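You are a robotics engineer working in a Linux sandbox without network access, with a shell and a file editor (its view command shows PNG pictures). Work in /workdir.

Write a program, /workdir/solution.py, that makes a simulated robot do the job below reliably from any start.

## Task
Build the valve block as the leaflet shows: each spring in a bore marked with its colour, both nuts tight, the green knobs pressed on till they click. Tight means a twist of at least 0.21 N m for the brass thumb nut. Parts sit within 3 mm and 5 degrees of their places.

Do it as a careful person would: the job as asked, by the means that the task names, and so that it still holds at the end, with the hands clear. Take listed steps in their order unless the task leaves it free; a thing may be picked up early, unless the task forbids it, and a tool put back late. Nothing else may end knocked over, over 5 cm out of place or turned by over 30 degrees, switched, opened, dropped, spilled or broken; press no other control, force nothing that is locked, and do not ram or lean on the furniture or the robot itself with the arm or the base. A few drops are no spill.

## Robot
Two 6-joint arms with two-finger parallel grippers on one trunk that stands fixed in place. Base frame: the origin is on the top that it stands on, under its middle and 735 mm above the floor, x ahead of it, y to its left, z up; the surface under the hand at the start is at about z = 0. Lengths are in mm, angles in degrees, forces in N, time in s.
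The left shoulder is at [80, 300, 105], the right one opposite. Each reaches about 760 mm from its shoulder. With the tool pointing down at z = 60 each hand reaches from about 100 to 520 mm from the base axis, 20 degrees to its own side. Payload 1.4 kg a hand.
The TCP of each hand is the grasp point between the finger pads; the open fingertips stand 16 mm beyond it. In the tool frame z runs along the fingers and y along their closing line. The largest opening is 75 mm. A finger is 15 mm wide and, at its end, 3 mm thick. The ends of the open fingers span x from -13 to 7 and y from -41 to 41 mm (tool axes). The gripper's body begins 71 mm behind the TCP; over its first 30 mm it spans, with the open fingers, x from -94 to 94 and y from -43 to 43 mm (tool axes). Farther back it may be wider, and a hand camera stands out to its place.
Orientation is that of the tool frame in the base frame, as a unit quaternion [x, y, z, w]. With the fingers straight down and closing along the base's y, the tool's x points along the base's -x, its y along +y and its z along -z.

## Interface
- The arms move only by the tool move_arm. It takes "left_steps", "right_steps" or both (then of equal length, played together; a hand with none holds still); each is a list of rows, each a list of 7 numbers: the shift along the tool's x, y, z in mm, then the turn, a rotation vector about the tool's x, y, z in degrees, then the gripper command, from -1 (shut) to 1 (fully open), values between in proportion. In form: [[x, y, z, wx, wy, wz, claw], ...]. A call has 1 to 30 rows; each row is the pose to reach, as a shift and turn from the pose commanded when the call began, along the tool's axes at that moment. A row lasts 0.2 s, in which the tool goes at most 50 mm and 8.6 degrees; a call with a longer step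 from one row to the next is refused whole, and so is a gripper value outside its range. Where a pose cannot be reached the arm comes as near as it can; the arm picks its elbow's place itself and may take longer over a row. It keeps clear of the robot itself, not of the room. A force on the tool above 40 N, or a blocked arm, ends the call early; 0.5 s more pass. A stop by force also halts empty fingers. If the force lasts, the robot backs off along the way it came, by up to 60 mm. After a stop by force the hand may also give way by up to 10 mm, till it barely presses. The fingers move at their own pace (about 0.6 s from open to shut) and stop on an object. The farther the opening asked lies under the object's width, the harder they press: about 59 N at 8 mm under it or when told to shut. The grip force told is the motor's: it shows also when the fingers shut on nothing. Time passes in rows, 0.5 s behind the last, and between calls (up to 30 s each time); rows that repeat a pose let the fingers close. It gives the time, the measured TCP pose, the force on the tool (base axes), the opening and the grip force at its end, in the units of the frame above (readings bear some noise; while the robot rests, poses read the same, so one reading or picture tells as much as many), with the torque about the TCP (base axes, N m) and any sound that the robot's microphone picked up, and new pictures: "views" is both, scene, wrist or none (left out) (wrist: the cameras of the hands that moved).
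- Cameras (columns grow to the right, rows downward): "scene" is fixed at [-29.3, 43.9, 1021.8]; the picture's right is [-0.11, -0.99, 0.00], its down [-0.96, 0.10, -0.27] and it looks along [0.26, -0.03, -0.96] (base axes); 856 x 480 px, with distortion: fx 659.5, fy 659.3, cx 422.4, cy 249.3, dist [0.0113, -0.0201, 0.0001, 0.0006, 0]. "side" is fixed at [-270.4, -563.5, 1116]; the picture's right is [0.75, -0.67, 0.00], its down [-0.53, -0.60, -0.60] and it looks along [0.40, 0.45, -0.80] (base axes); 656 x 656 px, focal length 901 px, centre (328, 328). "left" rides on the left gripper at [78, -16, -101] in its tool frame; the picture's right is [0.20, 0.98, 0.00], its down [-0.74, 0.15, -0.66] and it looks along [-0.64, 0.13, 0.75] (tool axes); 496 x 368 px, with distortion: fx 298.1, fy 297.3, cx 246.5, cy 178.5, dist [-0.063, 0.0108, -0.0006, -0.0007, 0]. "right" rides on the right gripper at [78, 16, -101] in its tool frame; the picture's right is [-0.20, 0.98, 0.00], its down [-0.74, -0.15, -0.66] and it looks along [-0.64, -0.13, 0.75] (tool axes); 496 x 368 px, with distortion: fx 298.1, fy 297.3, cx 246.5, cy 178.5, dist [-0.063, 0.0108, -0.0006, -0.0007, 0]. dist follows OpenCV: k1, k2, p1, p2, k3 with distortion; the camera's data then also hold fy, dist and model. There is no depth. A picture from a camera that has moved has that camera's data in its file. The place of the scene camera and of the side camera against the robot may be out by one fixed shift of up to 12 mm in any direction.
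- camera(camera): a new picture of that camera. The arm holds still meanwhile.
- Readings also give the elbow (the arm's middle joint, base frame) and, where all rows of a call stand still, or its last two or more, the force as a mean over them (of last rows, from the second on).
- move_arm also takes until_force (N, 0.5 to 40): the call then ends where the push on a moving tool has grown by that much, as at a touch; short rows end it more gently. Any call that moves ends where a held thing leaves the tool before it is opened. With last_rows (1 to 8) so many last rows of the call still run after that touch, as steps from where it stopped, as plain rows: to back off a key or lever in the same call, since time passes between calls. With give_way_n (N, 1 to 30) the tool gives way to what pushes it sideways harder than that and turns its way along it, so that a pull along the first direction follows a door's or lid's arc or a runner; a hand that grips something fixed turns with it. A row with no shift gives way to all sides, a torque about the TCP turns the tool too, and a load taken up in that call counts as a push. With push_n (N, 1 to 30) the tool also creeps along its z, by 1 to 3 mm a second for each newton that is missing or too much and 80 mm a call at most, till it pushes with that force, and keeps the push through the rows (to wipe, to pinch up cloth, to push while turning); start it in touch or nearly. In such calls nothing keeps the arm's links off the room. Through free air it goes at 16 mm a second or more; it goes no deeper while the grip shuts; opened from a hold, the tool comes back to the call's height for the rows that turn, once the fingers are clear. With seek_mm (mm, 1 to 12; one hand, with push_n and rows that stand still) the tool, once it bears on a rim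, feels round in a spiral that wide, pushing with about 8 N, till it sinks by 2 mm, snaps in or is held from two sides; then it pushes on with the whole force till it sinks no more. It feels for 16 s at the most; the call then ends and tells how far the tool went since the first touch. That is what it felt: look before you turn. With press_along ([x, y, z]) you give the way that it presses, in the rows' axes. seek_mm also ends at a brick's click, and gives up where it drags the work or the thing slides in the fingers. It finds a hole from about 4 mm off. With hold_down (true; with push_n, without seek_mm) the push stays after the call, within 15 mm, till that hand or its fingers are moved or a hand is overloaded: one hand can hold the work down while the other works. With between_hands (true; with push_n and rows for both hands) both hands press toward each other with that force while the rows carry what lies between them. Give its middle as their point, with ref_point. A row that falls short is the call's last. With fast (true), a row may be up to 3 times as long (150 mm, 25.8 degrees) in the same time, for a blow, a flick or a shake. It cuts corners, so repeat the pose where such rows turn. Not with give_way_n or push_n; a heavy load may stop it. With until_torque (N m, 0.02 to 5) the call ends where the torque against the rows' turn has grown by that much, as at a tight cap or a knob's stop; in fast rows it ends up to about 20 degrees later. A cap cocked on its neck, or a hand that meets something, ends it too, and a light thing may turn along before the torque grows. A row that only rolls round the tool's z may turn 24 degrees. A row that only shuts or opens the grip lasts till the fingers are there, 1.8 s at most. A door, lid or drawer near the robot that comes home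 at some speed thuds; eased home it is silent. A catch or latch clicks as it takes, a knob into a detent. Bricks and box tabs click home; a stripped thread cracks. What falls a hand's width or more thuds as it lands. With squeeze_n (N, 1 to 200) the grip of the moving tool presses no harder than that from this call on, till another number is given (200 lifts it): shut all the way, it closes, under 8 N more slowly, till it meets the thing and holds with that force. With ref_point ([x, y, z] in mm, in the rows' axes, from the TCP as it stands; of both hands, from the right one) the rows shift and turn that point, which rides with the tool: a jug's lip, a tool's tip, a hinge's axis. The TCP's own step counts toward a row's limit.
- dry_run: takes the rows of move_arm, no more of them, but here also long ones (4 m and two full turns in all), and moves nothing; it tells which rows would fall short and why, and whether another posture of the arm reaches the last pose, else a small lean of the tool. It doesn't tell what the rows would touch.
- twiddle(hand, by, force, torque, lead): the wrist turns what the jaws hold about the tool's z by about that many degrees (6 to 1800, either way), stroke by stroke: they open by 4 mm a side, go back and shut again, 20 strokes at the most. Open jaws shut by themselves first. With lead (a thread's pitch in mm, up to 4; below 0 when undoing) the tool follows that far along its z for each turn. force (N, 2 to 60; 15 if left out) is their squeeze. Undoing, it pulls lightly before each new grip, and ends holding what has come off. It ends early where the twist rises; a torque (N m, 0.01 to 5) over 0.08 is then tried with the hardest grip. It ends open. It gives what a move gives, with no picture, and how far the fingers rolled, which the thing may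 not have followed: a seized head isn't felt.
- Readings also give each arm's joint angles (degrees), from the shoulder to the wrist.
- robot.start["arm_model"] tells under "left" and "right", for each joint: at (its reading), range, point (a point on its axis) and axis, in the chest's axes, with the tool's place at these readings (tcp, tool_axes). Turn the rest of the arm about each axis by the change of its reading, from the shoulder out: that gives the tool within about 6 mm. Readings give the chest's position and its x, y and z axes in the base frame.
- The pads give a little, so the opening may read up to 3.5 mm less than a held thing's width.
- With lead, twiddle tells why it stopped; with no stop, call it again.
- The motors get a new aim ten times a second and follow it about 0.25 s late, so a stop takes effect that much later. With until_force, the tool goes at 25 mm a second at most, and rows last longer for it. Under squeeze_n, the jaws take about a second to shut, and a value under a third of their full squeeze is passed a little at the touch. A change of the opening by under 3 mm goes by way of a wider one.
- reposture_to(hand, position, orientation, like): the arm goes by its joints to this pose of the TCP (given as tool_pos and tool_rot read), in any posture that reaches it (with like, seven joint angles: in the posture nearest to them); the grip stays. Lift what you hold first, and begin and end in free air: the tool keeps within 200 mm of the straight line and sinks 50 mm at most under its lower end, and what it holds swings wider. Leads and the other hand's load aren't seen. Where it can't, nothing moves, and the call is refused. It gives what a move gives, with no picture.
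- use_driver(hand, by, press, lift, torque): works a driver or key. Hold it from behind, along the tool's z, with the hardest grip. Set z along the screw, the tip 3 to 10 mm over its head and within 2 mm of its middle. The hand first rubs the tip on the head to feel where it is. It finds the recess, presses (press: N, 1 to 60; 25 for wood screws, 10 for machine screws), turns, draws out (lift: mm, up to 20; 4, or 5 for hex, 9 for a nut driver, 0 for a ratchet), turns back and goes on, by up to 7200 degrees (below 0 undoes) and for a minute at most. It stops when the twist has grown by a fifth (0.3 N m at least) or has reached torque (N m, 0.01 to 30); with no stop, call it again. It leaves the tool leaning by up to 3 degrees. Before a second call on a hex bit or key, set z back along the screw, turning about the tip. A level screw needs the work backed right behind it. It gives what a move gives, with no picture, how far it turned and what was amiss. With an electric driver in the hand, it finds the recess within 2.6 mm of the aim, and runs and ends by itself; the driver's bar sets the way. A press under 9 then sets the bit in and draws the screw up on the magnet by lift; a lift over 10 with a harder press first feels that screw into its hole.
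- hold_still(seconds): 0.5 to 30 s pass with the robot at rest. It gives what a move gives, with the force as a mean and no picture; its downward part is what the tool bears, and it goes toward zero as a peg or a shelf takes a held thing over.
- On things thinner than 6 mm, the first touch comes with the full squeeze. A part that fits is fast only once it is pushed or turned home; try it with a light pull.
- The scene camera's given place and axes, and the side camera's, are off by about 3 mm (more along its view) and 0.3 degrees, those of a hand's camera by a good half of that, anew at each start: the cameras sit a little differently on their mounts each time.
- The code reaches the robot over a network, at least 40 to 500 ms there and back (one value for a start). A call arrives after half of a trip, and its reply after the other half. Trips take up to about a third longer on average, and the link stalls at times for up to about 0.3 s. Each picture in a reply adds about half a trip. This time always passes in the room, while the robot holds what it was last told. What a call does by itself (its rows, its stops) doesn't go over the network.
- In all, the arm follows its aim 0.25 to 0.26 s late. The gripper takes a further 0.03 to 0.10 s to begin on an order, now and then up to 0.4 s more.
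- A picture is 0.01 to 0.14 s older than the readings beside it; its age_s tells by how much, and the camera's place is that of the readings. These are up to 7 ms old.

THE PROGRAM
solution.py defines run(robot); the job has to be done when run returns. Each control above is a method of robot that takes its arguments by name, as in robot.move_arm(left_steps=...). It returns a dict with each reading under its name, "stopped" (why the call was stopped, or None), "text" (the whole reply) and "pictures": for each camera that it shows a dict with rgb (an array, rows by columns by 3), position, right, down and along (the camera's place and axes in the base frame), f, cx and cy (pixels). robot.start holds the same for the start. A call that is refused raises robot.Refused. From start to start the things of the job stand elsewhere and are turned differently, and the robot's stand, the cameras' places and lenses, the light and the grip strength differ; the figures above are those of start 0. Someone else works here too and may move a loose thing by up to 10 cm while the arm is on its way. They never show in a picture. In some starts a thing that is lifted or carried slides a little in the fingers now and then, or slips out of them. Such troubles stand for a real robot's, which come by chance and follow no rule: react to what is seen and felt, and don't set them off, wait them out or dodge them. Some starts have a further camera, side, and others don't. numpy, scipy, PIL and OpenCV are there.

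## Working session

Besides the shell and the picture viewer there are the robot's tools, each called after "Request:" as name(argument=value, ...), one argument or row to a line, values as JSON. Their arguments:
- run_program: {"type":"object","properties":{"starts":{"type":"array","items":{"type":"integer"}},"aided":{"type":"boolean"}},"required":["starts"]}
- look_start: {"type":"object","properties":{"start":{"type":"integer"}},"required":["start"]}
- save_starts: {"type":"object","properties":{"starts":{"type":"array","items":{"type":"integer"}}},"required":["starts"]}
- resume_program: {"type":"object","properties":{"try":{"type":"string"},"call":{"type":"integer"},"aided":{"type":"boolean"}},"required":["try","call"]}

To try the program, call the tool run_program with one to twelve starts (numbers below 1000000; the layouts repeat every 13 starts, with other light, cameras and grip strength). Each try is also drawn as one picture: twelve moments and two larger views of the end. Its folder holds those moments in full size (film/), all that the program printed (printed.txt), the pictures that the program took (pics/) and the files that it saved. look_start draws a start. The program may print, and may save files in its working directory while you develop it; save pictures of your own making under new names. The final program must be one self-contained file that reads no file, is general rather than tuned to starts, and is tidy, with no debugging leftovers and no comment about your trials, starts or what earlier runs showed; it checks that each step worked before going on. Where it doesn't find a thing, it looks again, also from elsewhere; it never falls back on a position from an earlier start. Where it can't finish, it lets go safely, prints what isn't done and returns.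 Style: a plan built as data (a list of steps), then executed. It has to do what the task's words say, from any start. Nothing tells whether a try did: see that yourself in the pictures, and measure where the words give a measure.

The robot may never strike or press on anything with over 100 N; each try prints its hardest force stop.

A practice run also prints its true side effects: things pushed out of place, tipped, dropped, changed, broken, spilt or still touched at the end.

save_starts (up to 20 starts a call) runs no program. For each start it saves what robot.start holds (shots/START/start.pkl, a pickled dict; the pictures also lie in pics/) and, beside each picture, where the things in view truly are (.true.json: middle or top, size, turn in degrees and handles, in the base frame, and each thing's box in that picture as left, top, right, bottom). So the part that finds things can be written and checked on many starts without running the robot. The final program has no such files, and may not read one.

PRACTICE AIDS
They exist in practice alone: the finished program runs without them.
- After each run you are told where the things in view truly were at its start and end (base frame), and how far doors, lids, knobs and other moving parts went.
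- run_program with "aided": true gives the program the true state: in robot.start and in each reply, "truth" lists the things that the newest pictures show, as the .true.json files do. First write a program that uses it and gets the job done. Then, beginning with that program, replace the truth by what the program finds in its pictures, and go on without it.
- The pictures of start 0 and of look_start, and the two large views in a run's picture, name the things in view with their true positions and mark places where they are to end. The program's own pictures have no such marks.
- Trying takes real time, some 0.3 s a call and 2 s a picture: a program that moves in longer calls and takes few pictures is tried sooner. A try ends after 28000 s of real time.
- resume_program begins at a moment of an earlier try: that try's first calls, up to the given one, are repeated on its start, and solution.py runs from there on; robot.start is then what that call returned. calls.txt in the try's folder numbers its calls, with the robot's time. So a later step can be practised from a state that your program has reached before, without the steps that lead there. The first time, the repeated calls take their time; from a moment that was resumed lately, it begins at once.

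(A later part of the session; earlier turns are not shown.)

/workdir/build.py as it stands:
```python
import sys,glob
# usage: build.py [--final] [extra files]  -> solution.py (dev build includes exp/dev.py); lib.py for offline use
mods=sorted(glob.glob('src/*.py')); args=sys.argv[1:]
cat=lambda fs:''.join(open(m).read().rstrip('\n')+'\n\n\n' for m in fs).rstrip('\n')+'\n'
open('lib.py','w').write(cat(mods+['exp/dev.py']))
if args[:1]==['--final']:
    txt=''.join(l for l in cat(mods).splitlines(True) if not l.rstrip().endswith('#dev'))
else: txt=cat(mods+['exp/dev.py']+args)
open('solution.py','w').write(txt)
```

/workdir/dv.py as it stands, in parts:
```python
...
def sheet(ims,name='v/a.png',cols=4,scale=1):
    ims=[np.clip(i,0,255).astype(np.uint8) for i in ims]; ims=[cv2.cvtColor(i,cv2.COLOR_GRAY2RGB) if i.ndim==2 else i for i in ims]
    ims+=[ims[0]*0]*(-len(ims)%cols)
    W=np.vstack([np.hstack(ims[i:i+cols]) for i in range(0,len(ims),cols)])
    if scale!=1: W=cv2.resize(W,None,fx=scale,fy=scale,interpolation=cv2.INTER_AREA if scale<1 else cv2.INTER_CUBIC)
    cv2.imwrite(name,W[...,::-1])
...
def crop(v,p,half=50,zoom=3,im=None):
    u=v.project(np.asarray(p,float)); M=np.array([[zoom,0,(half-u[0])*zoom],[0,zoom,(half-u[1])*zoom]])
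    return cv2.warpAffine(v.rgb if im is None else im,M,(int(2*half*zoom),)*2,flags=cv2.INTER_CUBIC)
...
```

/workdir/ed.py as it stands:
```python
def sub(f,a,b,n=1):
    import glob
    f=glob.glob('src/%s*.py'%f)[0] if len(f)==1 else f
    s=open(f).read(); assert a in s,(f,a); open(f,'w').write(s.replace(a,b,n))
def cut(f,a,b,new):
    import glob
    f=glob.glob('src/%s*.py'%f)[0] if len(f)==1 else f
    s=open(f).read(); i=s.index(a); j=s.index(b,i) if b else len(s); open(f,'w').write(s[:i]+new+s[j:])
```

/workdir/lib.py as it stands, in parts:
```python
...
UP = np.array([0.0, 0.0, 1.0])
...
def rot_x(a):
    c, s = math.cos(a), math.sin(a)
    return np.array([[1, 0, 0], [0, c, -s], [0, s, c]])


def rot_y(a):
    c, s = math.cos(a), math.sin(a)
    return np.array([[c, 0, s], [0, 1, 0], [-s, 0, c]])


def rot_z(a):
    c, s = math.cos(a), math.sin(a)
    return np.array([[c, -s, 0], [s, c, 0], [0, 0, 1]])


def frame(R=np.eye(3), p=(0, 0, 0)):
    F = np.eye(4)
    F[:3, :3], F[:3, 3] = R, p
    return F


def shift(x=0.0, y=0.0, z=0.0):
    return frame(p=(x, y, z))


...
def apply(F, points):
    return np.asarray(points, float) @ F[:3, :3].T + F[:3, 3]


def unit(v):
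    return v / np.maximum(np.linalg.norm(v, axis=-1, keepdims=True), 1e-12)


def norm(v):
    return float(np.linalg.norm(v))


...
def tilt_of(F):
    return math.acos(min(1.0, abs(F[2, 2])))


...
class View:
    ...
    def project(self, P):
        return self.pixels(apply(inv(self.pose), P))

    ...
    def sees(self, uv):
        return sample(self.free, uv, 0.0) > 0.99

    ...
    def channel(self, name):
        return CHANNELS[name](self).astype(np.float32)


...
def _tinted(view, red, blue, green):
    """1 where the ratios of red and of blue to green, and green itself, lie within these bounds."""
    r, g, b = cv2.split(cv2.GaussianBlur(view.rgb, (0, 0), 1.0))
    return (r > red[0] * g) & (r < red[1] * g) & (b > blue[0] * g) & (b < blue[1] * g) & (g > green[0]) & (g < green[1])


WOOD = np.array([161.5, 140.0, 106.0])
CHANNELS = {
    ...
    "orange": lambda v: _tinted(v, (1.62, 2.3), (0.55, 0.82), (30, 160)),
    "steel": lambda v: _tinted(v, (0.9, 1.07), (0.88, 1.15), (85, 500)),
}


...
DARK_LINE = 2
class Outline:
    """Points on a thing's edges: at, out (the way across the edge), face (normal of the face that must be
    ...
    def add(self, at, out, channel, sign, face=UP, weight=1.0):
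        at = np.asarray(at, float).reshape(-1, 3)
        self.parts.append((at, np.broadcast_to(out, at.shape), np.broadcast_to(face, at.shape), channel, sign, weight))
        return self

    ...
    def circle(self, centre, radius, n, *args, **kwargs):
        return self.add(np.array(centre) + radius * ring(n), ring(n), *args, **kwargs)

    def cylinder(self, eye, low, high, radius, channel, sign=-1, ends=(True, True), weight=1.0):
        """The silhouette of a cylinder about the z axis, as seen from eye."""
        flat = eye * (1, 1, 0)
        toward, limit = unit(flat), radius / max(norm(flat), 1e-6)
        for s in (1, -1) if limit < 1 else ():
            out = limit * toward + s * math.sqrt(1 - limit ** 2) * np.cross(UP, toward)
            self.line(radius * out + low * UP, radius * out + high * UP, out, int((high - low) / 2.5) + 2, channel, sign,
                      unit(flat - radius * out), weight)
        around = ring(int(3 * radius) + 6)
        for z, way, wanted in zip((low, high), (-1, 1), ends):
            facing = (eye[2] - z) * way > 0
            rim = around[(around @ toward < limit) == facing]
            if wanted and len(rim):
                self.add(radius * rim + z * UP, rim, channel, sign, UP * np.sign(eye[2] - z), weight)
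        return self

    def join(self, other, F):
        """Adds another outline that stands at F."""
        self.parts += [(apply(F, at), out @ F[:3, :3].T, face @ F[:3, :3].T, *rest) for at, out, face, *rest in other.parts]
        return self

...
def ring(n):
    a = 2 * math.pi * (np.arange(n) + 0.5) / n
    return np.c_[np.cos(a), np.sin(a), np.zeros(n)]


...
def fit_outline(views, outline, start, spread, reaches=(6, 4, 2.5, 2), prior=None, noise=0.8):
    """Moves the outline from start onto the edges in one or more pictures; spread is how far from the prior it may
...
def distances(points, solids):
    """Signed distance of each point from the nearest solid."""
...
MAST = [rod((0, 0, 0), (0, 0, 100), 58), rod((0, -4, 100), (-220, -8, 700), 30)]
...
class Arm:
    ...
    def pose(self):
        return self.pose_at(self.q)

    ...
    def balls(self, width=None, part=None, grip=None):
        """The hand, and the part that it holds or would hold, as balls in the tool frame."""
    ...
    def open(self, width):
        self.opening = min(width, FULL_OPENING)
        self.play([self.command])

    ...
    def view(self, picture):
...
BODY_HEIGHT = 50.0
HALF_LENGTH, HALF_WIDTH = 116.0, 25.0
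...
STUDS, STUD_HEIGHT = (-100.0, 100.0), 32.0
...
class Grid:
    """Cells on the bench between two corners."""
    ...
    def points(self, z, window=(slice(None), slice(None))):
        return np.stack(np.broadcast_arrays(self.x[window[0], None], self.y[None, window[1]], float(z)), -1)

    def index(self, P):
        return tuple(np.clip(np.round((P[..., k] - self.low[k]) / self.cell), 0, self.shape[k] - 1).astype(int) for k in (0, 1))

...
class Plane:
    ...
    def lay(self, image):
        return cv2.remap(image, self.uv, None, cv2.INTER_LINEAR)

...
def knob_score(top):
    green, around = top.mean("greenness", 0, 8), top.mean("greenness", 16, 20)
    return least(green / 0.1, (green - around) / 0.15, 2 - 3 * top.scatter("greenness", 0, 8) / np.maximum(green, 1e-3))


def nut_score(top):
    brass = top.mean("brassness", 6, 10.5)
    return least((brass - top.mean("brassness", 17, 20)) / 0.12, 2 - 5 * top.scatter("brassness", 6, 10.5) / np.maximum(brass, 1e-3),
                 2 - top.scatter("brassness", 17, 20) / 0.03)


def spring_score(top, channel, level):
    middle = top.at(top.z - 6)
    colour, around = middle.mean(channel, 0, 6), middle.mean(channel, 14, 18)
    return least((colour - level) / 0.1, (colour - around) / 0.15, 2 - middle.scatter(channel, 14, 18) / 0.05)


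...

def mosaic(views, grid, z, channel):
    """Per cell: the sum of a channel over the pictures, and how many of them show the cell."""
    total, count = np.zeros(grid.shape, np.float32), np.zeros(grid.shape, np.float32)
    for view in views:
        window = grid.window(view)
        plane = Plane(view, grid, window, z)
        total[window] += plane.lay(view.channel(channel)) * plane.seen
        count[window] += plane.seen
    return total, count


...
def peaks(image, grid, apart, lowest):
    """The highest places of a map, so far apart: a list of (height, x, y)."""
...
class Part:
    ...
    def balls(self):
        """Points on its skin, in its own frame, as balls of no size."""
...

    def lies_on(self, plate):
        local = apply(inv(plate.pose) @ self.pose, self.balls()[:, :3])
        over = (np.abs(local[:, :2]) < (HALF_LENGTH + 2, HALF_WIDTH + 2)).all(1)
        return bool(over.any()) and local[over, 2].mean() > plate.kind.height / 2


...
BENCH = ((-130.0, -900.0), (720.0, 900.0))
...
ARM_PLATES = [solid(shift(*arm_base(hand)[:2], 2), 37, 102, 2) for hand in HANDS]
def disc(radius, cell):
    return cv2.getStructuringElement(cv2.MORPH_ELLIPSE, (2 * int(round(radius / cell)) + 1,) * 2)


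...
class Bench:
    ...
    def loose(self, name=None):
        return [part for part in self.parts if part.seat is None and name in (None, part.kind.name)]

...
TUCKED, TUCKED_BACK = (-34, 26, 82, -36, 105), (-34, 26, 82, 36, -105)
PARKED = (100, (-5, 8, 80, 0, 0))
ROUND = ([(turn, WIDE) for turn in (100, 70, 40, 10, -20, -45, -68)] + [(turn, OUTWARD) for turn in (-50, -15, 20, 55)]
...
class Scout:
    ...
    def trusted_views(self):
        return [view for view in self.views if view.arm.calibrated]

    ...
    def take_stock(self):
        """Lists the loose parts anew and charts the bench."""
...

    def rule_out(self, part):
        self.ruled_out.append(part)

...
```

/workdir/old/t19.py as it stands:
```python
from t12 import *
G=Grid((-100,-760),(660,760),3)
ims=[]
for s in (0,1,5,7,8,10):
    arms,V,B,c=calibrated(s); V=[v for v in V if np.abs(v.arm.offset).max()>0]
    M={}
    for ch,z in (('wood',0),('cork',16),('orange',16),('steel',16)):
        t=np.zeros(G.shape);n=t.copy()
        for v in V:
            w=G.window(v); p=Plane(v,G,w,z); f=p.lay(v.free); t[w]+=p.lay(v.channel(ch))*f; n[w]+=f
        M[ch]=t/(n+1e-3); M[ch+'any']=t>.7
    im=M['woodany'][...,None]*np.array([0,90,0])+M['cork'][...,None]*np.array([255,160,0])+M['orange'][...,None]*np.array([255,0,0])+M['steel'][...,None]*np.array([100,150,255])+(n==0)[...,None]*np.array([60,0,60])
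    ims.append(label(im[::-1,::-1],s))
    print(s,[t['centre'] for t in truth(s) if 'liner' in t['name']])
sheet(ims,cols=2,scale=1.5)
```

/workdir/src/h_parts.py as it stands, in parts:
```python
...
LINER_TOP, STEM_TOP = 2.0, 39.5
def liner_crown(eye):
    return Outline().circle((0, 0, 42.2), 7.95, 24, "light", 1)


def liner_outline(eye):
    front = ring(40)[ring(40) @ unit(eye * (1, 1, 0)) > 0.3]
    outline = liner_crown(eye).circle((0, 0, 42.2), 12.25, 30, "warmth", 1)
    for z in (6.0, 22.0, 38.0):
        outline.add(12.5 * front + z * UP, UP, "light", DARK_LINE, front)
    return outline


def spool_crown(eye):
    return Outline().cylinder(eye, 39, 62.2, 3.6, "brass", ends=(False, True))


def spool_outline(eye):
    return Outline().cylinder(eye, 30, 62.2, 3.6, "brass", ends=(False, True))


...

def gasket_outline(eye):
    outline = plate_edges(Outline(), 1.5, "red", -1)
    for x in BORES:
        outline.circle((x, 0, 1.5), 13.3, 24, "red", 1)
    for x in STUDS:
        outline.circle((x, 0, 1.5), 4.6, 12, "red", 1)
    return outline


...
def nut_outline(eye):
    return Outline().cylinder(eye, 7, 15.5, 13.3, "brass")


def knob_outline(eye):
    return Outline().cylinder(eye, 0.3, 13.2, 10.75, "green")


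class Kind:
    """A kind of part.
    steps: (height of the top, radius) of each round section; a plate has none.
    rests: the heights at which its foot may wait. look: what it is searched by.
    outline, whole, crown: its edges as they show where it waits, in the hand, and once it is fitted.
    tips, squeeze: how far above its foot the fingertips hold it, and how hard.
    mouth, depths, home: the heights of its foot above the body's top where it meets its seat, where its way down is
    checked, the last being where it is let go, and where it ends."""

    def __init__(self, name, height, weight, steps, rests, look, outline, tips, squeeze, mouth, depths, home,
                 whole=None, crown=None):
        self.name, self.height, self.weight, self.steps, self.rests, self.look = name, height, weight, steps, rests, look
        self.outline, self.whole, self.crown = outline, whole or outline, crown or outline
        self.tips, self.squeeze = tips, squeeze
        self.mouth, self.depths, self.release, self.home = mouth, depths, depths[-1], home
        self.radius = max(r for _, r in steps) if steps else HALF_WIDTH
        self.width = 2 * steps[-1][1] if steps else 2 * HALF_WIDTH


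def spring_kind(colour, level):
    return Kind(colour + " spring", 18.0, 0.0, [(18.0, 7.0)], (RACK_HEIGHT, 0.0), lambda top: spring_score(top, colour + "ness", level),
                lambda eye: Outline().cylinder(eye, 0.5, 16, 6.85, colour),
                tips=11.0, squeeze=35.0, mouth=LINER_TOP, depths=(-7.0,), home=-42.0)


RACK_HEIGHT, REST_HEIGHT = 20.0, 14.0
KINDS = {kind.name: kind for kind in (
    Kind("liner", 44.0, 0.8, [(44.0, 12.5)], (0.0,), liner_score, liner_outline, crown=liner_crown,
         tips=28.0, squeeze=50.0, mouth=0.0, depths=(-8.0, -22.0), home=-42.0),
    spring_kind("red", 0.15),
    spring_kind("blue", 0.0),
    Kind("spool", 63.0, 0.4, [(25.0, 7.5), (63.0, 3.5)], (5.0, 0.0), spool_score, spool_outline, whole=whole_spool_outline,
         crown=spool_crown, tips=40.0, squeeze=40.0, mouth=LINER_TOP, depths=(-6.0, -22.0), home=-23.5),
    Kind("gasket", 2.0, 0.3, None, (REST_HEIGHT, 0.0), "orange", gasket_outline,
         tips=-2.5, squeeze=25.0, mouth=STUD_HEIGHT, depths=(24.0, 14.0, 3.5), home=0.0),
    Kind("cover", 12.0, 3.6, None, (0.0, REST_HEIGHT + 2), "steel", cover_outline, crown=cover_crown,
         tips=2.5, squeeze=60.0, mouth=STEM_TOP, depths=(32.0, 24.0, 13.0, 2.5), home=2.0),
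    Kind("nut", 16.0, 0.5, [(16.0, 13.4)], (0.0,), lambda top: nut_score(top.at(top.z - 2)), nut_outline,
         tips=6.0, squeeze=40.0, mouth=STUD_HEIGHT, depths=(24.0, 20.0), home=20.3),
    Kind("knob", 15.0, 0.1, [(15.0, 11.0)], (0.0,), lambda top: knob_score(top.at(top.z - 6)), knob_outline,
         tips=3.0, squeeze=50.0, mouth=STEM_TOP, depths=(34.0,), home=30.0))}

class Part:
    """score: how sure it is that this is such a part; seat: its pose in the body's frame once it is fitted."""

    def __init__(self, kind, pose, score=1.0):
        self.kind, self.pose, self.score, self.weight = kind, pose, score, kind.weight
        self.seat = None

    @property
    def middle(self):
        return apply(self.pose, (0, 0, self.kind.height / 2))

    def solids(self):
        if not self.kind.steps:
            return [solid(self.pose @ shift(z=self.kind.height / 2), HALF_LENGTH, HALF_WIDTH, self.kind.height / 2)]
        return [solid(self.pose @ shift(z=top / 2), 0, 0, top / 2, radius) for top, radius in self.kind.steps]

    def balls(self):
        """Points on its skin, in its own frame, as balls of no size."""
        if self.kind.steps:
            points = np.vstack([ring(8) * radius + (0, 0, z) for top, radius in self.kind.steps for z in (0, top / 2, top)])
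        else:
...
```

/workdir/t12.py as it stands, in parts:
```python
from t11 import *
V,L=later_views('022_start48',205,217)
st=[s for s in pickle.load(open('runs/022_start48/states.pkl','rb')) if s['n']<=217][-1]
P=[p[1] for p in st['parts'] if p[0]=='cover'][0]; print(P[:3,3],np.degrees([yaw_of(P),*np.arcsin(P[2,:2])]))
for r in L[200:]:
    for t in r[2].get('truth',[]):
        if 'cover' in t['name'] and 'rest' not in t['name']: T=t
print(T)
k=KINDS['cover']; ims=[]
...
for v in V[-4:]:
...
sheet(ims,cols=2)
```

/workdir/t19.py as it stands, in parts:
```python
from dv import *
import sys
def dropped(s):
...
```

View /workdir/v/a.png

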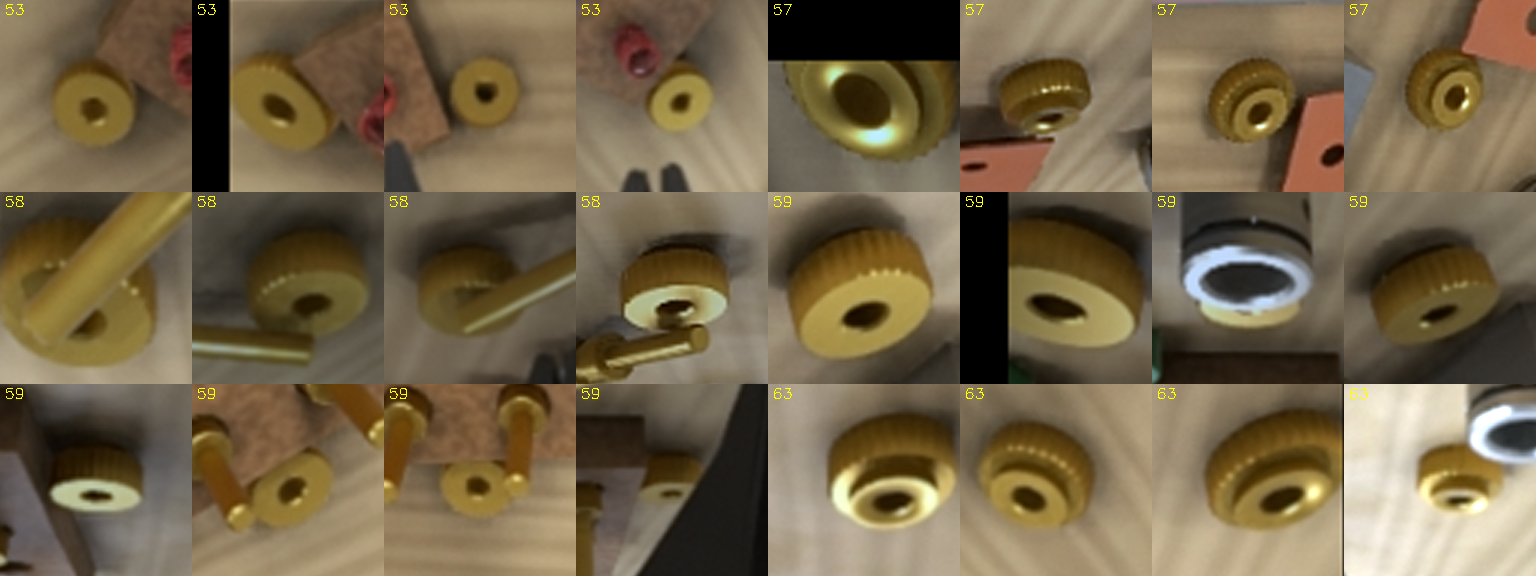

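```bash
cd /workdir && rm -rf old/src_025 && cp -r src old/src_025 && cat > e.py <<'E'
from ed import *
cut('b','''        for z, way, wanted in zip((low, high), (-1, 1), ends):''','''    def join(''','''        for z, way, wanted in zip((low, high), (-1, 1), ends):
            rim = around[(around @ toward < limit) == ((eye[2] - z) * way > 0)]
            if wanted and len(rim):
                at, along = radius * rim + z * UP, np.cross(UP, rim)
                out = unit(np.cross(along, eye - at))
                out *= np.sign((out * (rim + way * UP)).sum(1, keepdims=True))
                face = np.cross(out, along)
                self.add(at, out, channel, sign, face * np.sign((face * (eye - at)).sum(1, keepdims=True)), weight)
        return self

''')
sub('b','''WOOD = np.array''','''def _ringed(view):
    """High about thin dark lines on steel."""
    lines = cv2.morphologyEx(np.log(view.channel("light") + 10), cv2.MORPH_BLACKHAT, np.ones((5, 5))) > 0.3
    steel = cv2.blur(_tinted(view, (0.88, 1.11), (0.83, 1.2), (55, 500)).astype(np.float32), (9, 9))
    return np.minimum(8 * cv2.GaussianBlur(lines * (steel > 0.3).astype(np.float32), (0, 0), 4), 1)


WOOD = np.array''')
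sub('b','''(0.88, 1.15), (85, 500)),
''','''(0.88, 1.15), (85, 500)),
    "ringed": _ringed,
''')
cut('h','def liner_outline(eye):','def spool_crown','''def liner_rings(eye):
    outline, front = liner_crown(eye), ring(40)[ring(40) @ unit(eye * (1, 1, 0)) > 0.3]
    for z in (6.0, 22.0, 38.0):
        outline.add(12.5 * front + z * UP, UP, "light", DARK_LINE, front)
    return outline


def liner_outline(eye):
    return liner_rings(eye).circle((0, 0, 42.2), 12.25, 30, "warmth", 1)


def liner_all_round(eye):
    outline = liner_rings(eye).circle((0, 0, 1.8), 7.95, 24, "light", 1, -UP)
    return outline.cylinder(eye, 2, 42, 12.3, "warmth", 1, ends=(False, False), weight=0.5)


''')
sub('h','''def gasket_outline''','''def spool_all_round(eye):
    return spool_outline(eye).cylinder(eye, 0.5, 8, 7.4, "brass", ends=(True, False)).cylinder(eye, 18, 24.5, 7.4, "brass", ends=(False, False))


def gasket_outline''')
sub('h','''def knob_outline(eye):
    return Outline().cylinder(eye, 0.3, 13.2, 10.75, "green")
''','''def nut_all_round(eye):
    return nut_outline(eye).circle((0, 0, 15.5), 4.3, 16, "light", 1).circle((0, 0, 0.5), 4.3, 16, "light", 1, -UP)


def knob_outline(eye):
    return Outline().cylinder(eye, 0.3, 13.2, 10.75, "green")


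def knob_all_round(eye):
    return knob_outline(eye).circle((0, 0, 0.3), 4.2, 16, "light", 1, -UP)
''')
cut('h','class Kind:','class Part:','''class Kind:
    """A kind of part, of which the job takes count.
    steps: (height of the top, radius) of each round section; a plate has none. two_way: both its ends are alike.
    rests: the heights at which its foot may wait. look: what it is searched by as it waits; tint: a channel and the
    level above which it shows there, however it lies.
    outline, whole, crown, all_round: its edges as they show where it waits, in the hand, once fitted, and overturned.
    tips, squeeze: how far above its foot the fingertips hold it, and how hard.
    mouth, depths, home: the heights of its foot above the body's top where it meets its seat, where its way down is
    checked, the last being where it is let go, and where it ends."""

    def __init__(self, name, count, height, weight, steps, rests, look, outline, tips, squeeze, mouth, depths, home,
                 whole=None, crown=None, all_round=None, tint=None, two_way=False):
        self.name, self.count, self.height, self.weight, self.steps, self.two_way = name, count, height, weight, steps, two_way
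        self.rests, self.look, self.tint = rests, look, tint
        self.outline, self.whole, self.crown, self.all_round = outline, whole or outline, crown or outline, all_round or outline
        self.tips, self.squeeze = tips, squeeze
        self.mouth, self.depths, self.release, self.home = mouth, depths, depths[-1], home
        self.radius = max(r for _, r in steps) if steps else HALF_WIDTH
        self.width = 2 * steps[-1][1] if steps else 2 * HALF_WIDTH


def spring_kind(colour, level):
    return Kind(colour + " spring", 2, 18.0, 0.0, [(18.0, 7.0)], (RACK_HEIGHT, 0.0), lambda top: spring_score(top, colour + "ness", level),
                lambda eye: Outline().cylinder(eye, 0.5, 16, 6.85, colour), tint=(colour + "ness", level + 0.03), two_way=True,
                tips=11.0, squeeze=35.0, mouth=LINER_TOP, depths=(-7.0,), home=-42.0)


RACK_HEIGHT, REST_HEIGHT = 20.0, 14.0
KINDS = {kind.name: kind for kind in (
    Kind("liner", 4, 44.0, 0.8, [(44.0, 12.5)], (0.0,), liner_score, liner_outline, crown=liner_crown,
         all_round=liner_all_round, tint=("ringed", 0.5), two_way=True,
         tips=28.0, squeeze=50.0, mouth=0.0, depths=(-8.0, -22.0), home=-42.0),
    spring_kind("red", 0.15),
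    spring_kind("blue", 0.0),
    Kind("spool", 4, 63.0, 0.4, [(25.0, 7.5), (63.0, 3.5)], (5.0, 0.0), spool_score, spool_outline, whole=whole_spool_outline,
         crown=spool_crown, all_round=spool_all_round, tint=("brassness", 0.14),
         tips=40.0, squeeze=40.0, mouth=LINER_TOP, depths=(-6.0, -22.0), home=-23.5),
    Kind("gasket", 1, 2.0, 0.3, None, (REST_HEIGHT, 0.0), "orange", gasket_outline,
         tips=-2.5, squeeze=25.0, mouth=STUD_HEIGHT, depths=(24.0, 14.0, 3.5), home=0.0),
    Kind("cover", 1, 12.0, 3.6, None, (0.0, REST_HEIGHT + 2), "steel", cover_outline, crown=cover_crown,
         tips=2.5, squeeze=60.0, mouth=STEM_TOP, depths=(32.0, 24.0, 13.0, 2.5), home=2.0),
    Kind("nut", 2, 16.0, 0.5, [(16.0, 13.4)], (0.0,), lambda top: nut_score(top.at(top.z - 2)), nut_outline,
         all_round=nut_all_round, tint=("brassness", 0.14),
         tips=6.0, squeeze=40.0, mouth=STUD_HEIGHT, depths=(24.0, 20.0), home=20.3),
    Kind("knob", 4, 15.0, 0.1, [(15.0, 11.0)], (0.0,), lambda top: knob_score(top.at(top.z - 6)), knob_outline,
         all_round=knob_all_round, tint=("greenness", 0.05),
         tips=3.0, squeeze=50.0, mouth=STEM_TOP, depths=(34.0,), home=30.0))}


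''')
sub('h','''    def solids(self):
        if not self.kind.steps:''','''    @property
    def upright(self):
        return self.pose[2, 2] > 0.9

    def solids(self):
        if not self.kind.steps:''')
open('src/h_parts.py','a').write('''

def fit_round(kind, views, place, guesses=()):
    """A round part whose thickest section is about at that place, as the pictures have it: standing either way up or
    lying flat, unless it is clearly propped up."""
    def merit(fit):
        return fit.count * fit.share

    turns = [np.eye(3)] + [rot_x(math.pi)] * (not kind.two_way)
    turns += [rot_z(yaw) @ rot_y(math.pi / 2) for yaw in np.radians(np.arange(0, 180 if kind.two_way else 360, 20))]
    starts = [frame(R, place - R[:, 2] * kind.steps[0][0] / 2) for R in turns] + list(guesses)
    fits = sorted((fit_outline(views, kind.all_round, start, (8, 8, 5, 0.002, 0.002, 0.25), (8, 4)) for start in starts), key=merit)
    flat = max((fit_outline(views, kind.all_round, fit.pose, (5, 5, 5, 0.002, 0.002, 0.15), (5, 3.5, 2.5, 2)) for fit in fits[-4:]), key=merit)
    free = fit_outline(views, kind.all_round, flat.pose, (8, 8, 8, 0.2, 0.2, 0.15), (9, 6, 4, 2.5, 2))
    return free if merit(free) > 1.25 * merit(flat) else flat
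''')
sub('g','''def mosaic(views, grid, z, channel):
    """Per cell: the sum of a channel over the pictures, and how many of them show the cell."""''','''def mosaic(views, grid, z, channel, level=None):
    """Per cell: the sum of a channel over the pictures, or how many have it above a level, and how many show the cell."""''')
sub('g','''        total[window] += plane.lay(view.channel(channel)) * plane.seen''','''        laid = plane.lay(view.channel(channel))
        total[window] += (laid if level is None else laid > level) * plane.seen''')
sub('j','''    def rule_out(self''','''    def spot(self, kind, views, grid, skip=None, most=6):
        """Parts of a kind in any attitude, on the bench or on what stands there, the surest first."""
        bench, places, found = self.bench, [], []
        known = MAST + ARM_PLATES + [s for thing in [bench.body] + bench.parts if thing is not skip and getattr(thing, "score", 1) > SURE
                                     for s in thing.solids()]
        near_wood = cv2.dilate(bench.bare.astype(np.uint8), disc(60, bench.grid.cell))[bench.grid.index(grid.points(0.0))]
        for z in kind.radius + np.array([0.0, 10.0, 20.0, 30.0, 52.0, 64.0]):
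            total, count = mosaic(views, grid, z, *kind.tint)
            share = cv2.GaussianBlur(total / (count + 0.5), (0, 0), 0.6 * kind.radius / grid.cell) * near_wood
            cells = np.nonzero(share > 0.2)
            share[cells] *= distances(grid.points(z)[cells], known) > 0.6 * kind.radius
            places += [(score, np.array([x, y, z])) for score, x, y in peaks(share, grid, 20.0, 0.2)]
        while places and most:
            place, most = max(places, key=lambda p: p[0])[1], most - 1
            places = [p for p in places if norm((p[1] - place)[:2]) > 18]
            near = sorted((v for v in views if v.sees(v.project(place))), key=lambda v: norm(v.pose[:3, 3] - place))[:5]
            fit = fit_round(kind, near, place, [skip.pose] if skip else []) if near else None
            part = fit and Part(kind, fit.pose, fit.share)
            print("  spot", kind.name, place, fit and (round(fit.share, 2), fit.count, part.middle, fit.pose[:3, 2]))  #dev
            if fit and fit.share > 0.45 and distances(part.middle[None], known)[0] > 2:
                found.append(part)
        return sorted(found, key=lambda part: -part.score)

    def rule_out(self''')
sub('j','PARKED = (100,','SURE = 0.62\nPARKED = (100,')
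E
python3 e.py && python3 build.py && cat > t21.py <<'E'
from t19 import *
import time
for s in map(int,sys.argv[1:]):
    job,D=dropped(s); sc=job.scout; b=job.bench; sc.take_stock(); print('=====',s)
    for t in D['truth']:
        if t.get('tilt',0)>25: print('TRUE',t['name'],t['centre'],t['yaw'],t['tilt'])
    for k in KINDS.values():
        if k.steps and sum(p.score>SURE for p in b.loose(k.name))<k.count:
            t=time.process_time(); sc.spot(k,sc.trusted_views(),Grid(*BENCH,3.)); print(k.name,'cpu %.0f'%(time.process_time()-t))
E
python3 t21.py 53 57 > /tmp/o1 & python3 t21.py 63 > /tmp/o2; wait; cat /tmp/o1 /tmp/o2 | sed 's/array//g'
```

```text
===== 53
TRUE valve spool [328.0, -230.0, 8.0] 113.0 90
TRUE valve liner [324.0, -200.0, 12.0] 165.0 90
TRUE valve liner [94.0, 51.0, 13.0] 6.0 90
TRUE spool knob [364.0, -259.0, 11.0] 27.0 90
  spot liner [95.  48.  22.5] (0.7, 325, ([93.88, 50.65, 12.83]), ([-0.1 ,  0.99,  0.  ]))
  spot liner [ 545.  -123.    64.5] (0.22, 87, ([ 550.61, -124.87,   58.12]), ([-0.79,  0.61,  0.  ]))
  spot liner [ 326.  -195.    12.5] (0.66, 304, ([ 324.47, -200.4 ,    9.21]), ([0.26, 0.97, 0.  ]))
  spot liner [ 542.  -141.    64.5] (0.2, 72, ([ 542.5 , -138.24,   63.45]), ([ 0.99,  0.16, -0.  ]))
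  spot liner [ 560.  -135.    64.5] (0.23, 73, ([ 558.7 , -139.49,   57.07]), ([-0.48,  0.83,  0.27]))
  spot liner [ 545.  -207.    76.5] (0.25, 100, ([ 548.07, -205.19,   66.38]), ([-0.52,  0.83,  0.21]))
liner cpu 3
  spot red spring [ 338. -546.    7.] (0.41, 86, ([ 329.41, -542.29,   13.45]), ([-0.03,  1.  , -0.  ]))
  spot red spring [ 332. -675.    7.] (0.44, 75, ([ 329.47, -673.88,   12.24]), ([-0.35,  0.94,  0.  ]))
  spot red spring [ 344. -612.    7.] (0.5, 105, ([ 348.95, -612.97,    3.43]), ([ 0.,  1., -0.]))
  spot red spring [ 323. -612.    7.] (0.36, 76, ([ 321.46, -615.19,    6.93]), ([ 1.  ,  0.02, -0.  ]))
  spot red spring [ 320. -543.    7.] (0.42, 87, ([ 314.77, -542.11,   14.41]), ([-0.08,  1.  , -0.  ]))
  spot red spring [ 314. -666.   17.] (0.43, 90, ([ 316.28, -671.27,   12.82]), ([-1., -0.,  0.]))
red spring cpu 2
  spot spool [ 416.  -618.     7.5] (0.38, 117, ([ 433.95, -635.75,    4.79]), ([ 0.7 , -0.71,  0.  ]))
  spot spool [ 395.  -624.     7.5] (0.35, 118, ([ 410.07, -617.99,    1.38]), ([ 0.84,  0.54, -0.  ]))
  spot spool [ 422.  -597.     7.5] (0.31, 104, ([ 416.3 , -611.89,    0.92]), ([-0.54, -0.84, -0.  ]))
  spot spool [ 305.  -438.    27.5] (0.22, 76, ([ 329.11, -442.5 ,   12.09]), ([ 0.99, -0.17, -0.  ]))
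  spot spool [ 347.  -222.     7.5] (0.71, 225, ([ 326.61, -230.04,    6.88]), ([-0.92, -0.4 ,  0.  ]))
  spot spool [ 431.  -633.     7.5] (0.38, 124, ([ 429.85, -623.88,    2.65]), ([-0.55,  0.81,  0.22]))
spool cpu 4
===== 57
TRUE valve spring [423.0, -155.0, 7.0] -68.0 90
TRUE valve liner [260.0, -46.0, 13.0] 133.0 90
TRUE spool knob [190.0, -316.0, 11.0] 161.0 90
  spot blue spring [227. 444.  27.] (0.08, 13, ([225.96, 435.7 ,  29.03]), ([ 1.  , -0.01, -0.  ]))
  spot blue spring [ 422. -156.    7.] (0.71, 150, ([ 424.67, -155.43,    7.  ]), ([ 0.91,  0.41, -0.  ]))
  spot blue spring [578. 402.  71.] (0.36, 30, ([578.98, 398.  ,  74.08]), ([ 0.12,  0.99, -0.  ]))
  spot blue spring [203. 444.  37.] (0.13, 22, ([205.  , 443.9 ,  43.32]), ([1.  , 0.03, 0.  ]))
  spot blue spring [119. 465.  37.] (0.06, 11, ([112.66, 458.48,  33.91]), ([0.97, 0.26, 0.  ]))
  spot blue spring [245. 441.  27.] (0.14, 18, ([239.41, 419.21,   3.94]), ([ 0.01,  0.98, -0.2 ]))
blue spring cpu 2
  spot spool [ 413.  -717.     7.5] (0.34, 106, ([ 434.92, -737.67,    1.82]), ([ 0.69, -0.73, -0.  ]))
  spot spool [ 395.  -720.     7.5] (0.39, 115, ([ 410.33, -718.84,   -1.42]), ([ 0.83,  0.56, -0.  ]))
  spot spool [ 419.  -699.     7.5] (0.36, 100, ([ 416.79, -714.76,   -2.44]), ([-0.61, -0.79, -0.  ]))
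  spot spool [ 314.  -303.    17.5] (0.64, 179, ([ 314.71, -304.05,   30.87]), ([ 0., -0.,  1.]))
  spot spool [ 428.  -729.     7.5] (0.35, 118, ([ 432.82, -713.73,   -2.97]), ([-0.25,  0.97, -0.  ]))
  spot spool [ 422.  -681.     7.5] (0.38, 107, ([ 411.12, -707.92,    3.36]), ([-0.67, -0.75, -0.  ]))
spool cpu 4
===== 63
TRUE valve spool [246.0, 68.0, 54.0] -47.0 91
TRUE valve liner [335.0, 133.0, 13.0] 90.0 90
TRUE valve liner [317.0, 58.0, 13.0] 143.0 90
  spot liner [539.   96.   76.5] (0.23, 102, ([534.95,  96.3 ,  75.84]), ([0.9 , 0.44, 0.  ]))
  spot liner [533.   78.   76.5] (0.26, 115, ([536.14,  78.51,  71.77]), ([-0.41,  0.91,  0.  ]))
  spot liner [338.  132.   12.5] (0.78, 352, ([335.92, 132.78,  11.89]), ([1., 0., 0.]))
  spot liner [323.   60.   12.5] (0.71, 280, ([317.46,  57.19,  11.77]), ([0.61, 0.79, 0.  ]))
  spot liner [ 527.  -696.    76.5] (0.22, 52, ([ 524.39, -693.06,   88.52]), ([0.62, 0.79, 0.  ]))
  spot liner [542.  114.   76.5] (0.24, 93, ([545.24, 108.59,  75.26]), ([ 0.29,  0.96, -0.  ]))
liner cpu 3
  spot spool [ 416.  -420.     7.5] (0.34, 98, ([ 434.  , -434.87,    7.75]), ([ 0.72, -0.69,  0.  ]))
  spot spool [ 422.  -402.     7.5] (0.24, 79, ([ 407.24, -413.19,    3.29]), ([-0.73, -0.68,  0.  ]))
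  spot spool [ 431.  -432.     7.5] (0.25, 85, ([ 412.25, -433.47,    1.91]), ([-0.98,  0.19,  0.04]))
  spot spool [ 395.  -426.     7.5] (0.35, 105, ([ 410.62, -416.04,    4.63]), ([0.84, 0.54, 0.  ]))
  spot spool [257.   78.   59.5] (0.75, 225, ([245.34,  67.86,  55.53]), ([-0.75, -0.66,  0.  ]))
  spot spool [389.   42.   27.5] (0.23, 64, ([408.75,  24.77,   7.33]), ([ 0.49, -0.87,  0.  ]))
spool cpu 4
```

```bash
cd /workdir && cat > e.py <<'E'
from ed import *
cut('j','    def spot(self','    def rule_out(self','''    def likely_places(self, kind, views, grid, known):
        """Where the pictures agree on a small patch of a kind's tint, on the bench or on what stands there; best first."""
        bench, places = self.bench, []
        cells = bench.grid.index(grid.points(0.0))
        wood, cork = (cv2.dilate(surface.astype(np.uint8), disc(20, bench.grid.cell))[cells] > 0 for surface in (bench.bare, bench.cork))
        for rest in (0.0, 10.0, RACK_HEIGHT, 30.0, BODY_HEIGHT + 2, BODY_HEIGHT + 14):
            total, count = mosaic(views, grid, rest + kind.radius, *kind.tint)
            near, far = (cv2.GaussianBlur(total / (count + 0.5), (0, 0), size * kind.radius / grid.cell) for size in (0.6, 2.5))
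            share, some = np.zeros(grid.shape, np.float32), np.nonzero(near - far > 0.1)
            apart = distances(grid.points(rest + kind.radius)[some], known)
            borne = (wood[some] & (rest <= 10)) | (cork[some] & (rest <= RACK_HEIGHT)) | (apart < kind.radius + 8)
            share[some] = (near - far)[some] * borne * (apart > 0.6 * kind.radius)
            places += [(score, np.array([x, y, rest + kind.radius])) for score, x, y in peaks(share, grid, 20.0, 0.1)]
        places = [place for _, place in sorted(places, key=lambda p: -p[0])]
        return [place for k, place in enumerate(places) if all(norm((place - better)[:2]) > 18 for better in places[:k])]

    def spot(self, kind, views, grid, most, again=None):
        """Parts of a kind in any attitude, other than those known for sure; again is one to find anew."""
        sure = [part for part in self.bench.parts if part is not again and part.score > SURE]
        known, found = MAST + ARM_PLATES + [s for thing in [self.bench.body] + sure for s in thing.solids()], []
        places = [apply(again.pose, (0, 0, kind.steps[0][0] / 2))] if again else []
        for place in (places + self.likely_places(kind, views, grid, known))[:most]:
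            near = sorted((v for v in views if v.sees(v.project(place))), key=lambda v: norm(v.pose[:3, 3] - place))[:5]
            fit = fit_round(kind, near, place, [again.pose] if again else []) if near else None
            print("  spot", kind.name, place, round(fit.share, 2), fit.count, Part(kind, fit.pose).middle, fit.pose[:3, 2]) if fit and fit.share > 0.45 else None  #dev
            if fit and fit.share > 0.52:
                found.append(Part(kind, fit.pose, fit.share).settled())
        found = sorted((part for part in found if distances(part.middle[None], known)[0] > 2), key=lambda part: -part.score)
        return [part for k, part in enumerate(found) if all(norm(part.middle - surer.middle) > 12 for surer in found[:k])]

''')
sub('h','''    def lies_on(self''','''    def skin(self):
        return apply(self.pose, self.balls()[:, :3])

    def settled(self):
        """Itself, set onto the bench if it is about there."""
        lowest = min(self.pose[2, 3] + z * self.pose[2, 2] for z in (0, self.kind.steps[0][0]))
        lowest -= self.kind.radius * math.sin(tilt_of(self.pose))
        self.pose = shift(z=-lowest * (lowest < 2.5)) @ self.pose
        return self

    def lies_on(self''')
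E
python3 e.py && python3 build.py && cat > t21.py <<'E'
from t19 import *
import time
for s in map(int,sys.argv[1:]):
    job,D=dropped(s); sc=job.scout; b=job.bench; sc.take_stock(); print('=====',s)
    for k in KINDS.values():
        if k.steps and sum(p.score>SURE for p in b.loose(k.name))<k.count:
            t=time.process_time(); f=sc.spot(k,sc.trusted_views(),Grid(*BENCH,3.),10); b.parts+=f; print(k.name,len(f),'cpu %.0f'%(time.process_time()-t))
    for t,W in D['close']:
        c=np.array(t['centre']); name=t['name'].split()[-1]; ps=[p for p in b.parts if p.kind.name.endswith(name) and norm(p.middle-c)<15]
        print('TRUE',name,t['centre'],t['yaw'],t['tilt'],len(ps))
        if ps:
            p=max(ps,key=lambda p:p.score); sc.spot(p.kind,W,Grid(c[:2]-45,c[:2]+45,2.),2,p)
    A=sc.views+[v for t,W in D['close'] for v in W]
    for p in b.loose('nut')+b.loose('knob'):
        if p.score>SURE:
            W=sorted([v for v in A if v.sees(v.project(p.middle))],key=lambda v:norm(v.pose[:3,3]-p.middle))[:3]
            f=fit_round(p.kind,W,p.middle,[p.pose]); print('  att',p.kind.name,p.middle[:2],round(f.share,2),np.round(f.pose[2,2],1),end=';')
    print()
E
python3 t21.py 53 57 58 > /tmp/o1 & python3 t21.py 63 59 > /tmp/o2; wait; cat /tmp/o1 /tmp/o2 | sed 's/array//g; s/  */ /g'
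```

```text
===== 53
 spot liner [95. 48. 22.5] 0.7 325 [93.88 50.65 12.83] [-0.1 0.99 0. ]
 spot liner [ 326. -192. 12.5] 0.66 302 [ 324.47 -200.36 9.2 ] [0.26 0.97 0. ]
liner 2 cpu 4
 spot red spring [ 344. -546. 7.] 0.48 100 [ 347.55 -546.98 5.33] [0.02 1. 0. ]
 spot red spring [ 344. -612. 7.] 0.5 105 [ 348.95 -612.97 3.43] [ 0. 1. -0.]
 spot red spring [272. -33. 59.] 0.69 132 [270.02 -31.23 59.64] [-0. -0. 1.]
 spot red spring [ 311. -399. 7.] 0.8 167 [ 308.56 -397.48 28.98] [-0. -0. 1.]
red spring 1 cpu 4
 spot spool [ 347. -222. 7.5] 0.71 225 [ 326.61 -230.04 6.88] [-0.92 -0.4 0. ]
 spot spool [ 368. -381. 7.5] 0.54 184 [ 357.96 -380.6 46.52] [-0. 0. 1.]
 spot spool [ 353. -336. 7.5] 0.53 178 [ 344.78 -342.77 34.61] [-0. -0. 1.]
 spot spool [ 326. -312. 37.5] 0.61 182 [ 331.56 -304.82 35.18] [ 0.01 -0.01 1. ]
spool 1 cpu 6
TRUE spool [328.0, -230.0, 8.0] 113.0 90 1
TRUE liner [324.0, -200.0, 12.0] 165.0 90 1
 spot liner [ 324.47 -200.36 12.59] 0.65 128 [ 323.7 -199.77 10.78] [0.3 0.95 0. ]
 spot liner [ 327. -201. 12.5] 0.65 128 [ 323.7 -199.77 10.78] [0.3 0.95 0. ]
TRUE liner [94.0, 51.0, 13.0] 6.0 90 1
 spot liner [93.88 50.65 12.51] 0.81 166 [92.65 51.26 13.19] [-0.11 0.99 -0. ]
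 spot liner [91. 42. 22.5] 0.81 166 [92.64 51.27 13.18] [-0.11 0.99 0. ]
TRUE knob [364.0, -259.0, 11.0] 27.0 90 1
 spot knob [ 364. -260. 7.5] 0.84 101 [ 363.18 -260. 9.94] [-0.49 0.87 0. ]
 spot knob [ 363. -258. 11.] 0.84 101 [ 363.19 -259.99 9.94] [-0.48 0.88 0. ]
 att nut [ 310. -438.] 0.86 1.0; att nut [ 166. -112.] 0.66 1.0; att knob [334. -44.] 0.76 1.0; att knob [ 72. -172.] 0.7 1.0; att knob [ 364. -260.] 0.81 -0.0; att knob [ 68. -418.] 0.79 1.0;
===== 57
 spot blue spring [ 422. -156. 7.] 0.71 150 [ 424.67 -155.43 7. ] [ 0.91 0.41 -0. ]
 spot blue spring [ 239. -441. 37.] 0.94 161 [ 241.55 -451.65 28.78] [-0. -0. 1.]
 spot blue spring [ 242. -462. 17.] 0.97 173 [ 241.58 -451.72 28.99] [-0. -0. 1.]
blue spring 1 cpu 3
 spot spool [ 314. -303. 17.5] 0.64 179 [ 314.71 -304.05 30.87] [ 0. -0. 1.]
 spot spool [ 272. -501. 37.5] 0.61 205 [ 282.15 -504.13 40.17] [-0.05 0.04 1. ]
 spot spool [ 299. -471. 7.5] 0.65 171 [ 292.48 -464.82 37.21] [-0.07 0.04 1. ]
spool 1 cpu 6
TRUE spring [423.0, -155.0, 7.0] -68.0 90 2
 spot blue spring [ 424.67 -155.43 7. ] 0.69 58 [ 423.41 -155.8 6.75] [ 0.9 0.43 -0.02]
 spot blue spring [ 424. -156. 7.] 0.65 55 [ 423.4 -155.63 6.71] [ 0.92 0.4 -0. ]
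TRUE liner [260.0, -46.0, 13.0] 133.0 90 0
TRUE knob [190.0, -316.0, 11.0] 161.0 90 1
 spot knob [ 190. -318. 7.5] 0.87 101 [ 190.43 -315.41 11.58] [ 0.33 0.94 -0. ]
 spot knob [ 189. -317. 11.] 0.86 100 [ 190.43 -315.41 11.57] [ 0.33 0.94 -0. ]
 att nut [336. -92.] 0.68 -1.0; att nut [ 140. -316.] 0.84 1.0; att knob [ 446. -336.] 0.82 1.0; att knob [ 346. -600.] 0.53 0.0; att knob [ 204. -226.] 0.55 1.0; att knob [ 190. -318.] 0.81 -0.0;
===== 58
 spot liner [ 359. -339. 12.5] 0.7 340 [ 357.65 -344.67 11.3 ] [-0.05 1. 0. ]
liner 1 cpu 4
 spot blue spring [ 146. -120. 7.] 0.76 144 [ 144.84 -120.09 7.43] [0.99 0.16 0. ]
 spot blue spring [ 236. -117. 59.] 0.47 97 [ 236.41 -115.76 49.13] [-0.02 1. 0. ]
 spot blue spring [ 260. -333. 17.] 0.99 172 [ 254.87 -340.76 29.78] [-0. 0. 1.]
blue spring 1 cpu 3
 spot spool [356. -96. 7.5] 0.72 244 [374.02 -81.55 14.09] [0.76 0.61 0.23]
 spot spool [ 305. -288. 37.5] 0.5 145 [ 302.76 -294.84 46.69] [-0. -0. 1.]
 spot spool [ 299. -306. 37.5] 0.47 140 [ 302.63 -294.98 47.28] [ 0. -0. 1.]
 spot spool [ 314. -369. 37.5] 0.55 189 [ 311.88 -375. 36.44] [-0.01 0.03 1. ]
spool 1 cpu 6
 spot nut [ 293. -375. 33.4] 0.64 222 [ 293.42 -376.11 29.78] [-0.44 -0.15 0.88]
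nut 1 cpu 5
 spot knob [ 374. -171. 21.] 0.86 224 [ 387.15 -163.42 6.97] [-0.06 0.02 1. ]
 spot knob [ 125. -435. 31.] 0.7 160 [ 120.7 -430.29 8.1 ] [ 0.04 -0.11 0.99]
 spot knob [ 128. -417. 21.] 0.53 142 [ 123.02 -429.22 8.73] [0.92 0.38 0. ]
 spot knob [ 182. -390. 21.] 0.79 176 [ 180.37 -404.26 8.01] [ 0. -0. 1.]
 spot knob [236. -78. 63.] 0.48 108 [236.7 -80.82 48.89] [-0.98 0.03 -0.2 ]
knob 0 cpu 5
TRUE spool [374.0, -82.0, 15.0] -58.0 76 1
 spot spool [359.54 -93.07 10.15] 0.64 86 [374.05 -79.54 14.23] [0.76 0.61 0.23]
 spot spool [361. -89. 7.5] 0.64 86 [374.05 -79.54 14.23] [0.76 0.61 0.23]
TRUE spring [145.0, -120.0, 7.0] 99.0 90 2
 spot blue spring [ 144.84 -120.09 7. ] 0.76 64 [ 145.96 -118.98 7.63] [ 0.99 0.1 -0. ]
 spot blue spring [ 140. -119. 7.] 0.75 63 [ 145.95 -118.98 7.63] [ 0.99 0.1 -0. ]
TRUE liner [332.0, -4.0, 13.0] -135.0 90 0
TRUE liner [358.0, -344.0, 13.0] -176.0 90 1
 spot liner [ 357.65 -344.67 12.51] 0.59 121 [ 357.77 -344.71 11.13] [-0.04 1. 0. ]
 spot liner [ 357. -343. 22.5] 0.59 121 [ 357.77 -344.71 11.13] [-0.04 1. 0. ]
TRUE knob [321.0, 30.0, 11.0] -11.0 90 0
 att nut [390. -58.] 0.4 0.0; att nut [ 293.42 -376.11] 0.56 0.8; att knob [ 386. -164.] 0.76 1.0; att knob [ 182. -404.] 0.74 1.0; att knob [ 122. -430.] 0.74 1.0;
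===== 63
 spot liner [338. 132. 12.5] 0.78 352 [335.92 132.78 11.89] [1. 0. 0.]
 spot liner [323. 60. 12.5] 0.71 280 [317.46 57.19 11.77] [0.61 0.79 0. ]
liner 2 cpu 5
 spot spool [260. 81. 59.5] 0.74 223 [245.38 67.87 55.5 ] [-0.75 -0.66 0. ]
spool 1 cpu 5
TRUE spool [246.0, 68.0, 54.0] -47.0 91 1
 spot spool [259.62 80.45 55.49] 0.81 98 [245.88 67.36 54.47] [-0.74 -0.67 -0. ]
 spot spool [267. 91. 59.5] 0.87 60 [244.29 63.16 51.26] [-0.75 -0.66 0. ]
TRUE liner [335.0, 133.0, 13.0] 90.0 90 1
 spot liner [335.92 132.78 12.5 ] 0.67 114 [335.16 132.92 12.02] [-1. 0.05 -0. ]
 spot liner [328. 130. 22.5] 0.67 114 [335.16 132.91 12.02] [ 1. -0.05 0. ]
TRUE liner [317.0, 58.0, 13.0] 143.0 90 1
 spot liner [317.46 57.19 12.5 ] 0.73 145 [317.02 57.56 12.33] [ 0.6 0.8 -0. ]
 spot liner [322. 61. 22.5] 0.73 144 [317.02 57.56 12.33] [ 0.6 0.8 -0. ]
 att nut [394. 42.] 0.62 -1.0; att nut [ 146. -304.] 0.87 1.0; att knob [76. 58.] 0.89 1.0; att knob [ 366. -240.] 0.71 1.0; att knob [ 446. -240.] 0.94 1.0; att knob [462. -28.] 0.77 1.0;
===== 59
liner 0 cpu 4
 spot red spring [ 374. -129. 7.] 0.75 155 [ 373.67 -128.86 5.41] [-0.97 -0.25 0. ]
 spot red spring [ 299. -618. 7.] 0.48 96 [ 299.72 -623.33 6.56] [-0.09 1. -0. ]
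red spring 1 cpu 3
 spot spool [ 455. -171. 7.5] 0.63 201 [ 470.33 -174.24 6.11] [ 0.96 -0.27 -0. ]
 spot spool [ 353. -261. 7.5] 0.48 163 [ 344.4 -268.08 45.75] [-0. -0.04 1. ]
 spot spool [ 365. -387. 7.5] 0.64 185 [ 353.54 -388.13 45.05] [-0.03 0. 1. ]
spool 1 cpu 6
TRUE liner [82.0, 64.0, 13.0] 69.0 90 0
TRUE spool [470.0, -174.0, 8.0] -105.0 90 1
 spot spool [ 452.04 -169.11 7.5 ] 0.69 94 [ 469.71 -173.48 6.92] [ 0.96 -0.26 -0. ]
 spot spool [ 489. -179. 7.5] 0.76 103 [ 469.74 -173.72 6.92] [ 0.97 -0.26 0. ]
TRUE spring [375.0, -128.0, 7.0] 106.0 90 2
 spot red spring [ 373.67 -128.86 7. ] 0.77 65 [ 372.89 -128.59 5.62] [-0.98 -0.21 0. ]
 spot red spring [ 384. -147. 17.] 0.88 37 [ 370.75 -123.13 1.46] [-0.99 -0.13 -0.11]
 att nut [ 326. -184.] 0.45 1.0; att nut [ 382. -286.] 0.47 1.0; att knob [348. 24.] 0.67 1.0; att knob [ 130. -178.] 0.78 1.0; att knob [ 294. -234.] 0.81 -1.0; att knob [ 442. -150.] 0.26 -0.0;
```

```bash
cd /workdir && cat > t22.py <<'E'
from t19 import *
ims=[]
for s,c in ((57,(260,-46,13)),(59,(82,64,13)),(58,(332,-4,13))):
    job,D=dropped(s); sc=job.scout; b=job.bench; c=np.array(c,float); k=KINDS['liner']; sc.take_stock()
    print(s,[(p.pose[:2,3],round(p.score,2)) for p in b.loose('liner')])
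    V=sc.trusted_views(); known=MAST+ARM_PLATES+[x for t in [b.body]+[p for p in b.parts if p.score>SURE] for x in t.solids()]
    P=sc.likely_places(k,V,Grid(*BENCH,3.),known); print([i for i,p in enumerate(P) if norm((p-c)[:2])<25],len(P),distances(c[None],known))
    W=sorted([v for v in V if v.sees(v.project(c))],key=lambda v:norm(v.pose[:3,3]-c))[:8]
    f=fit_round(k,W[:5],c); print(f.share,f.count,Part(k,f.pose).middle)
    ims+=[crop(v,c,45,2) for v in W]+[crop(v,c,45,2,v.channel('ringed')*255) for v in W]
sheet(ims,cols=8)
E
python3 t22.py | sed 's/array//g; s/  */ /g'
```

```text
57 [(([ 404., -120.]), 0.94), (([248., 140.]), 0.88), (([ 174., -152.]), 0.85), (([ 216., -766.]), 0.62), (([ 216., -704.]), 0.43)]
[0, 1] 35 [38.71]
0.6854166666666667 329 [261.83 -47. 12.52]
59 [(([ 318., -116.]), 0.97), (([260., 164.]), 0.91), (([210., 286.]), 0.79), (([ 216., -554.]), 0.39), (([ 224., -488.]), 0.36), (([ 226., -742.]), 0.36)]
[0, 1, 2, 19] 29 [46.02]
0.3515625 180 [82.43 63.64 11.52]
58 [(([ 62., -84.]), 0.9), (([ 98., 140.]), 0.82), (([ 218., -538.]), 0.44), (([ 292., -758.]), 0.4)]
[1] 36 [19.24]
0.40404040404040403 200 [332.09 -3.65 12.47]
```

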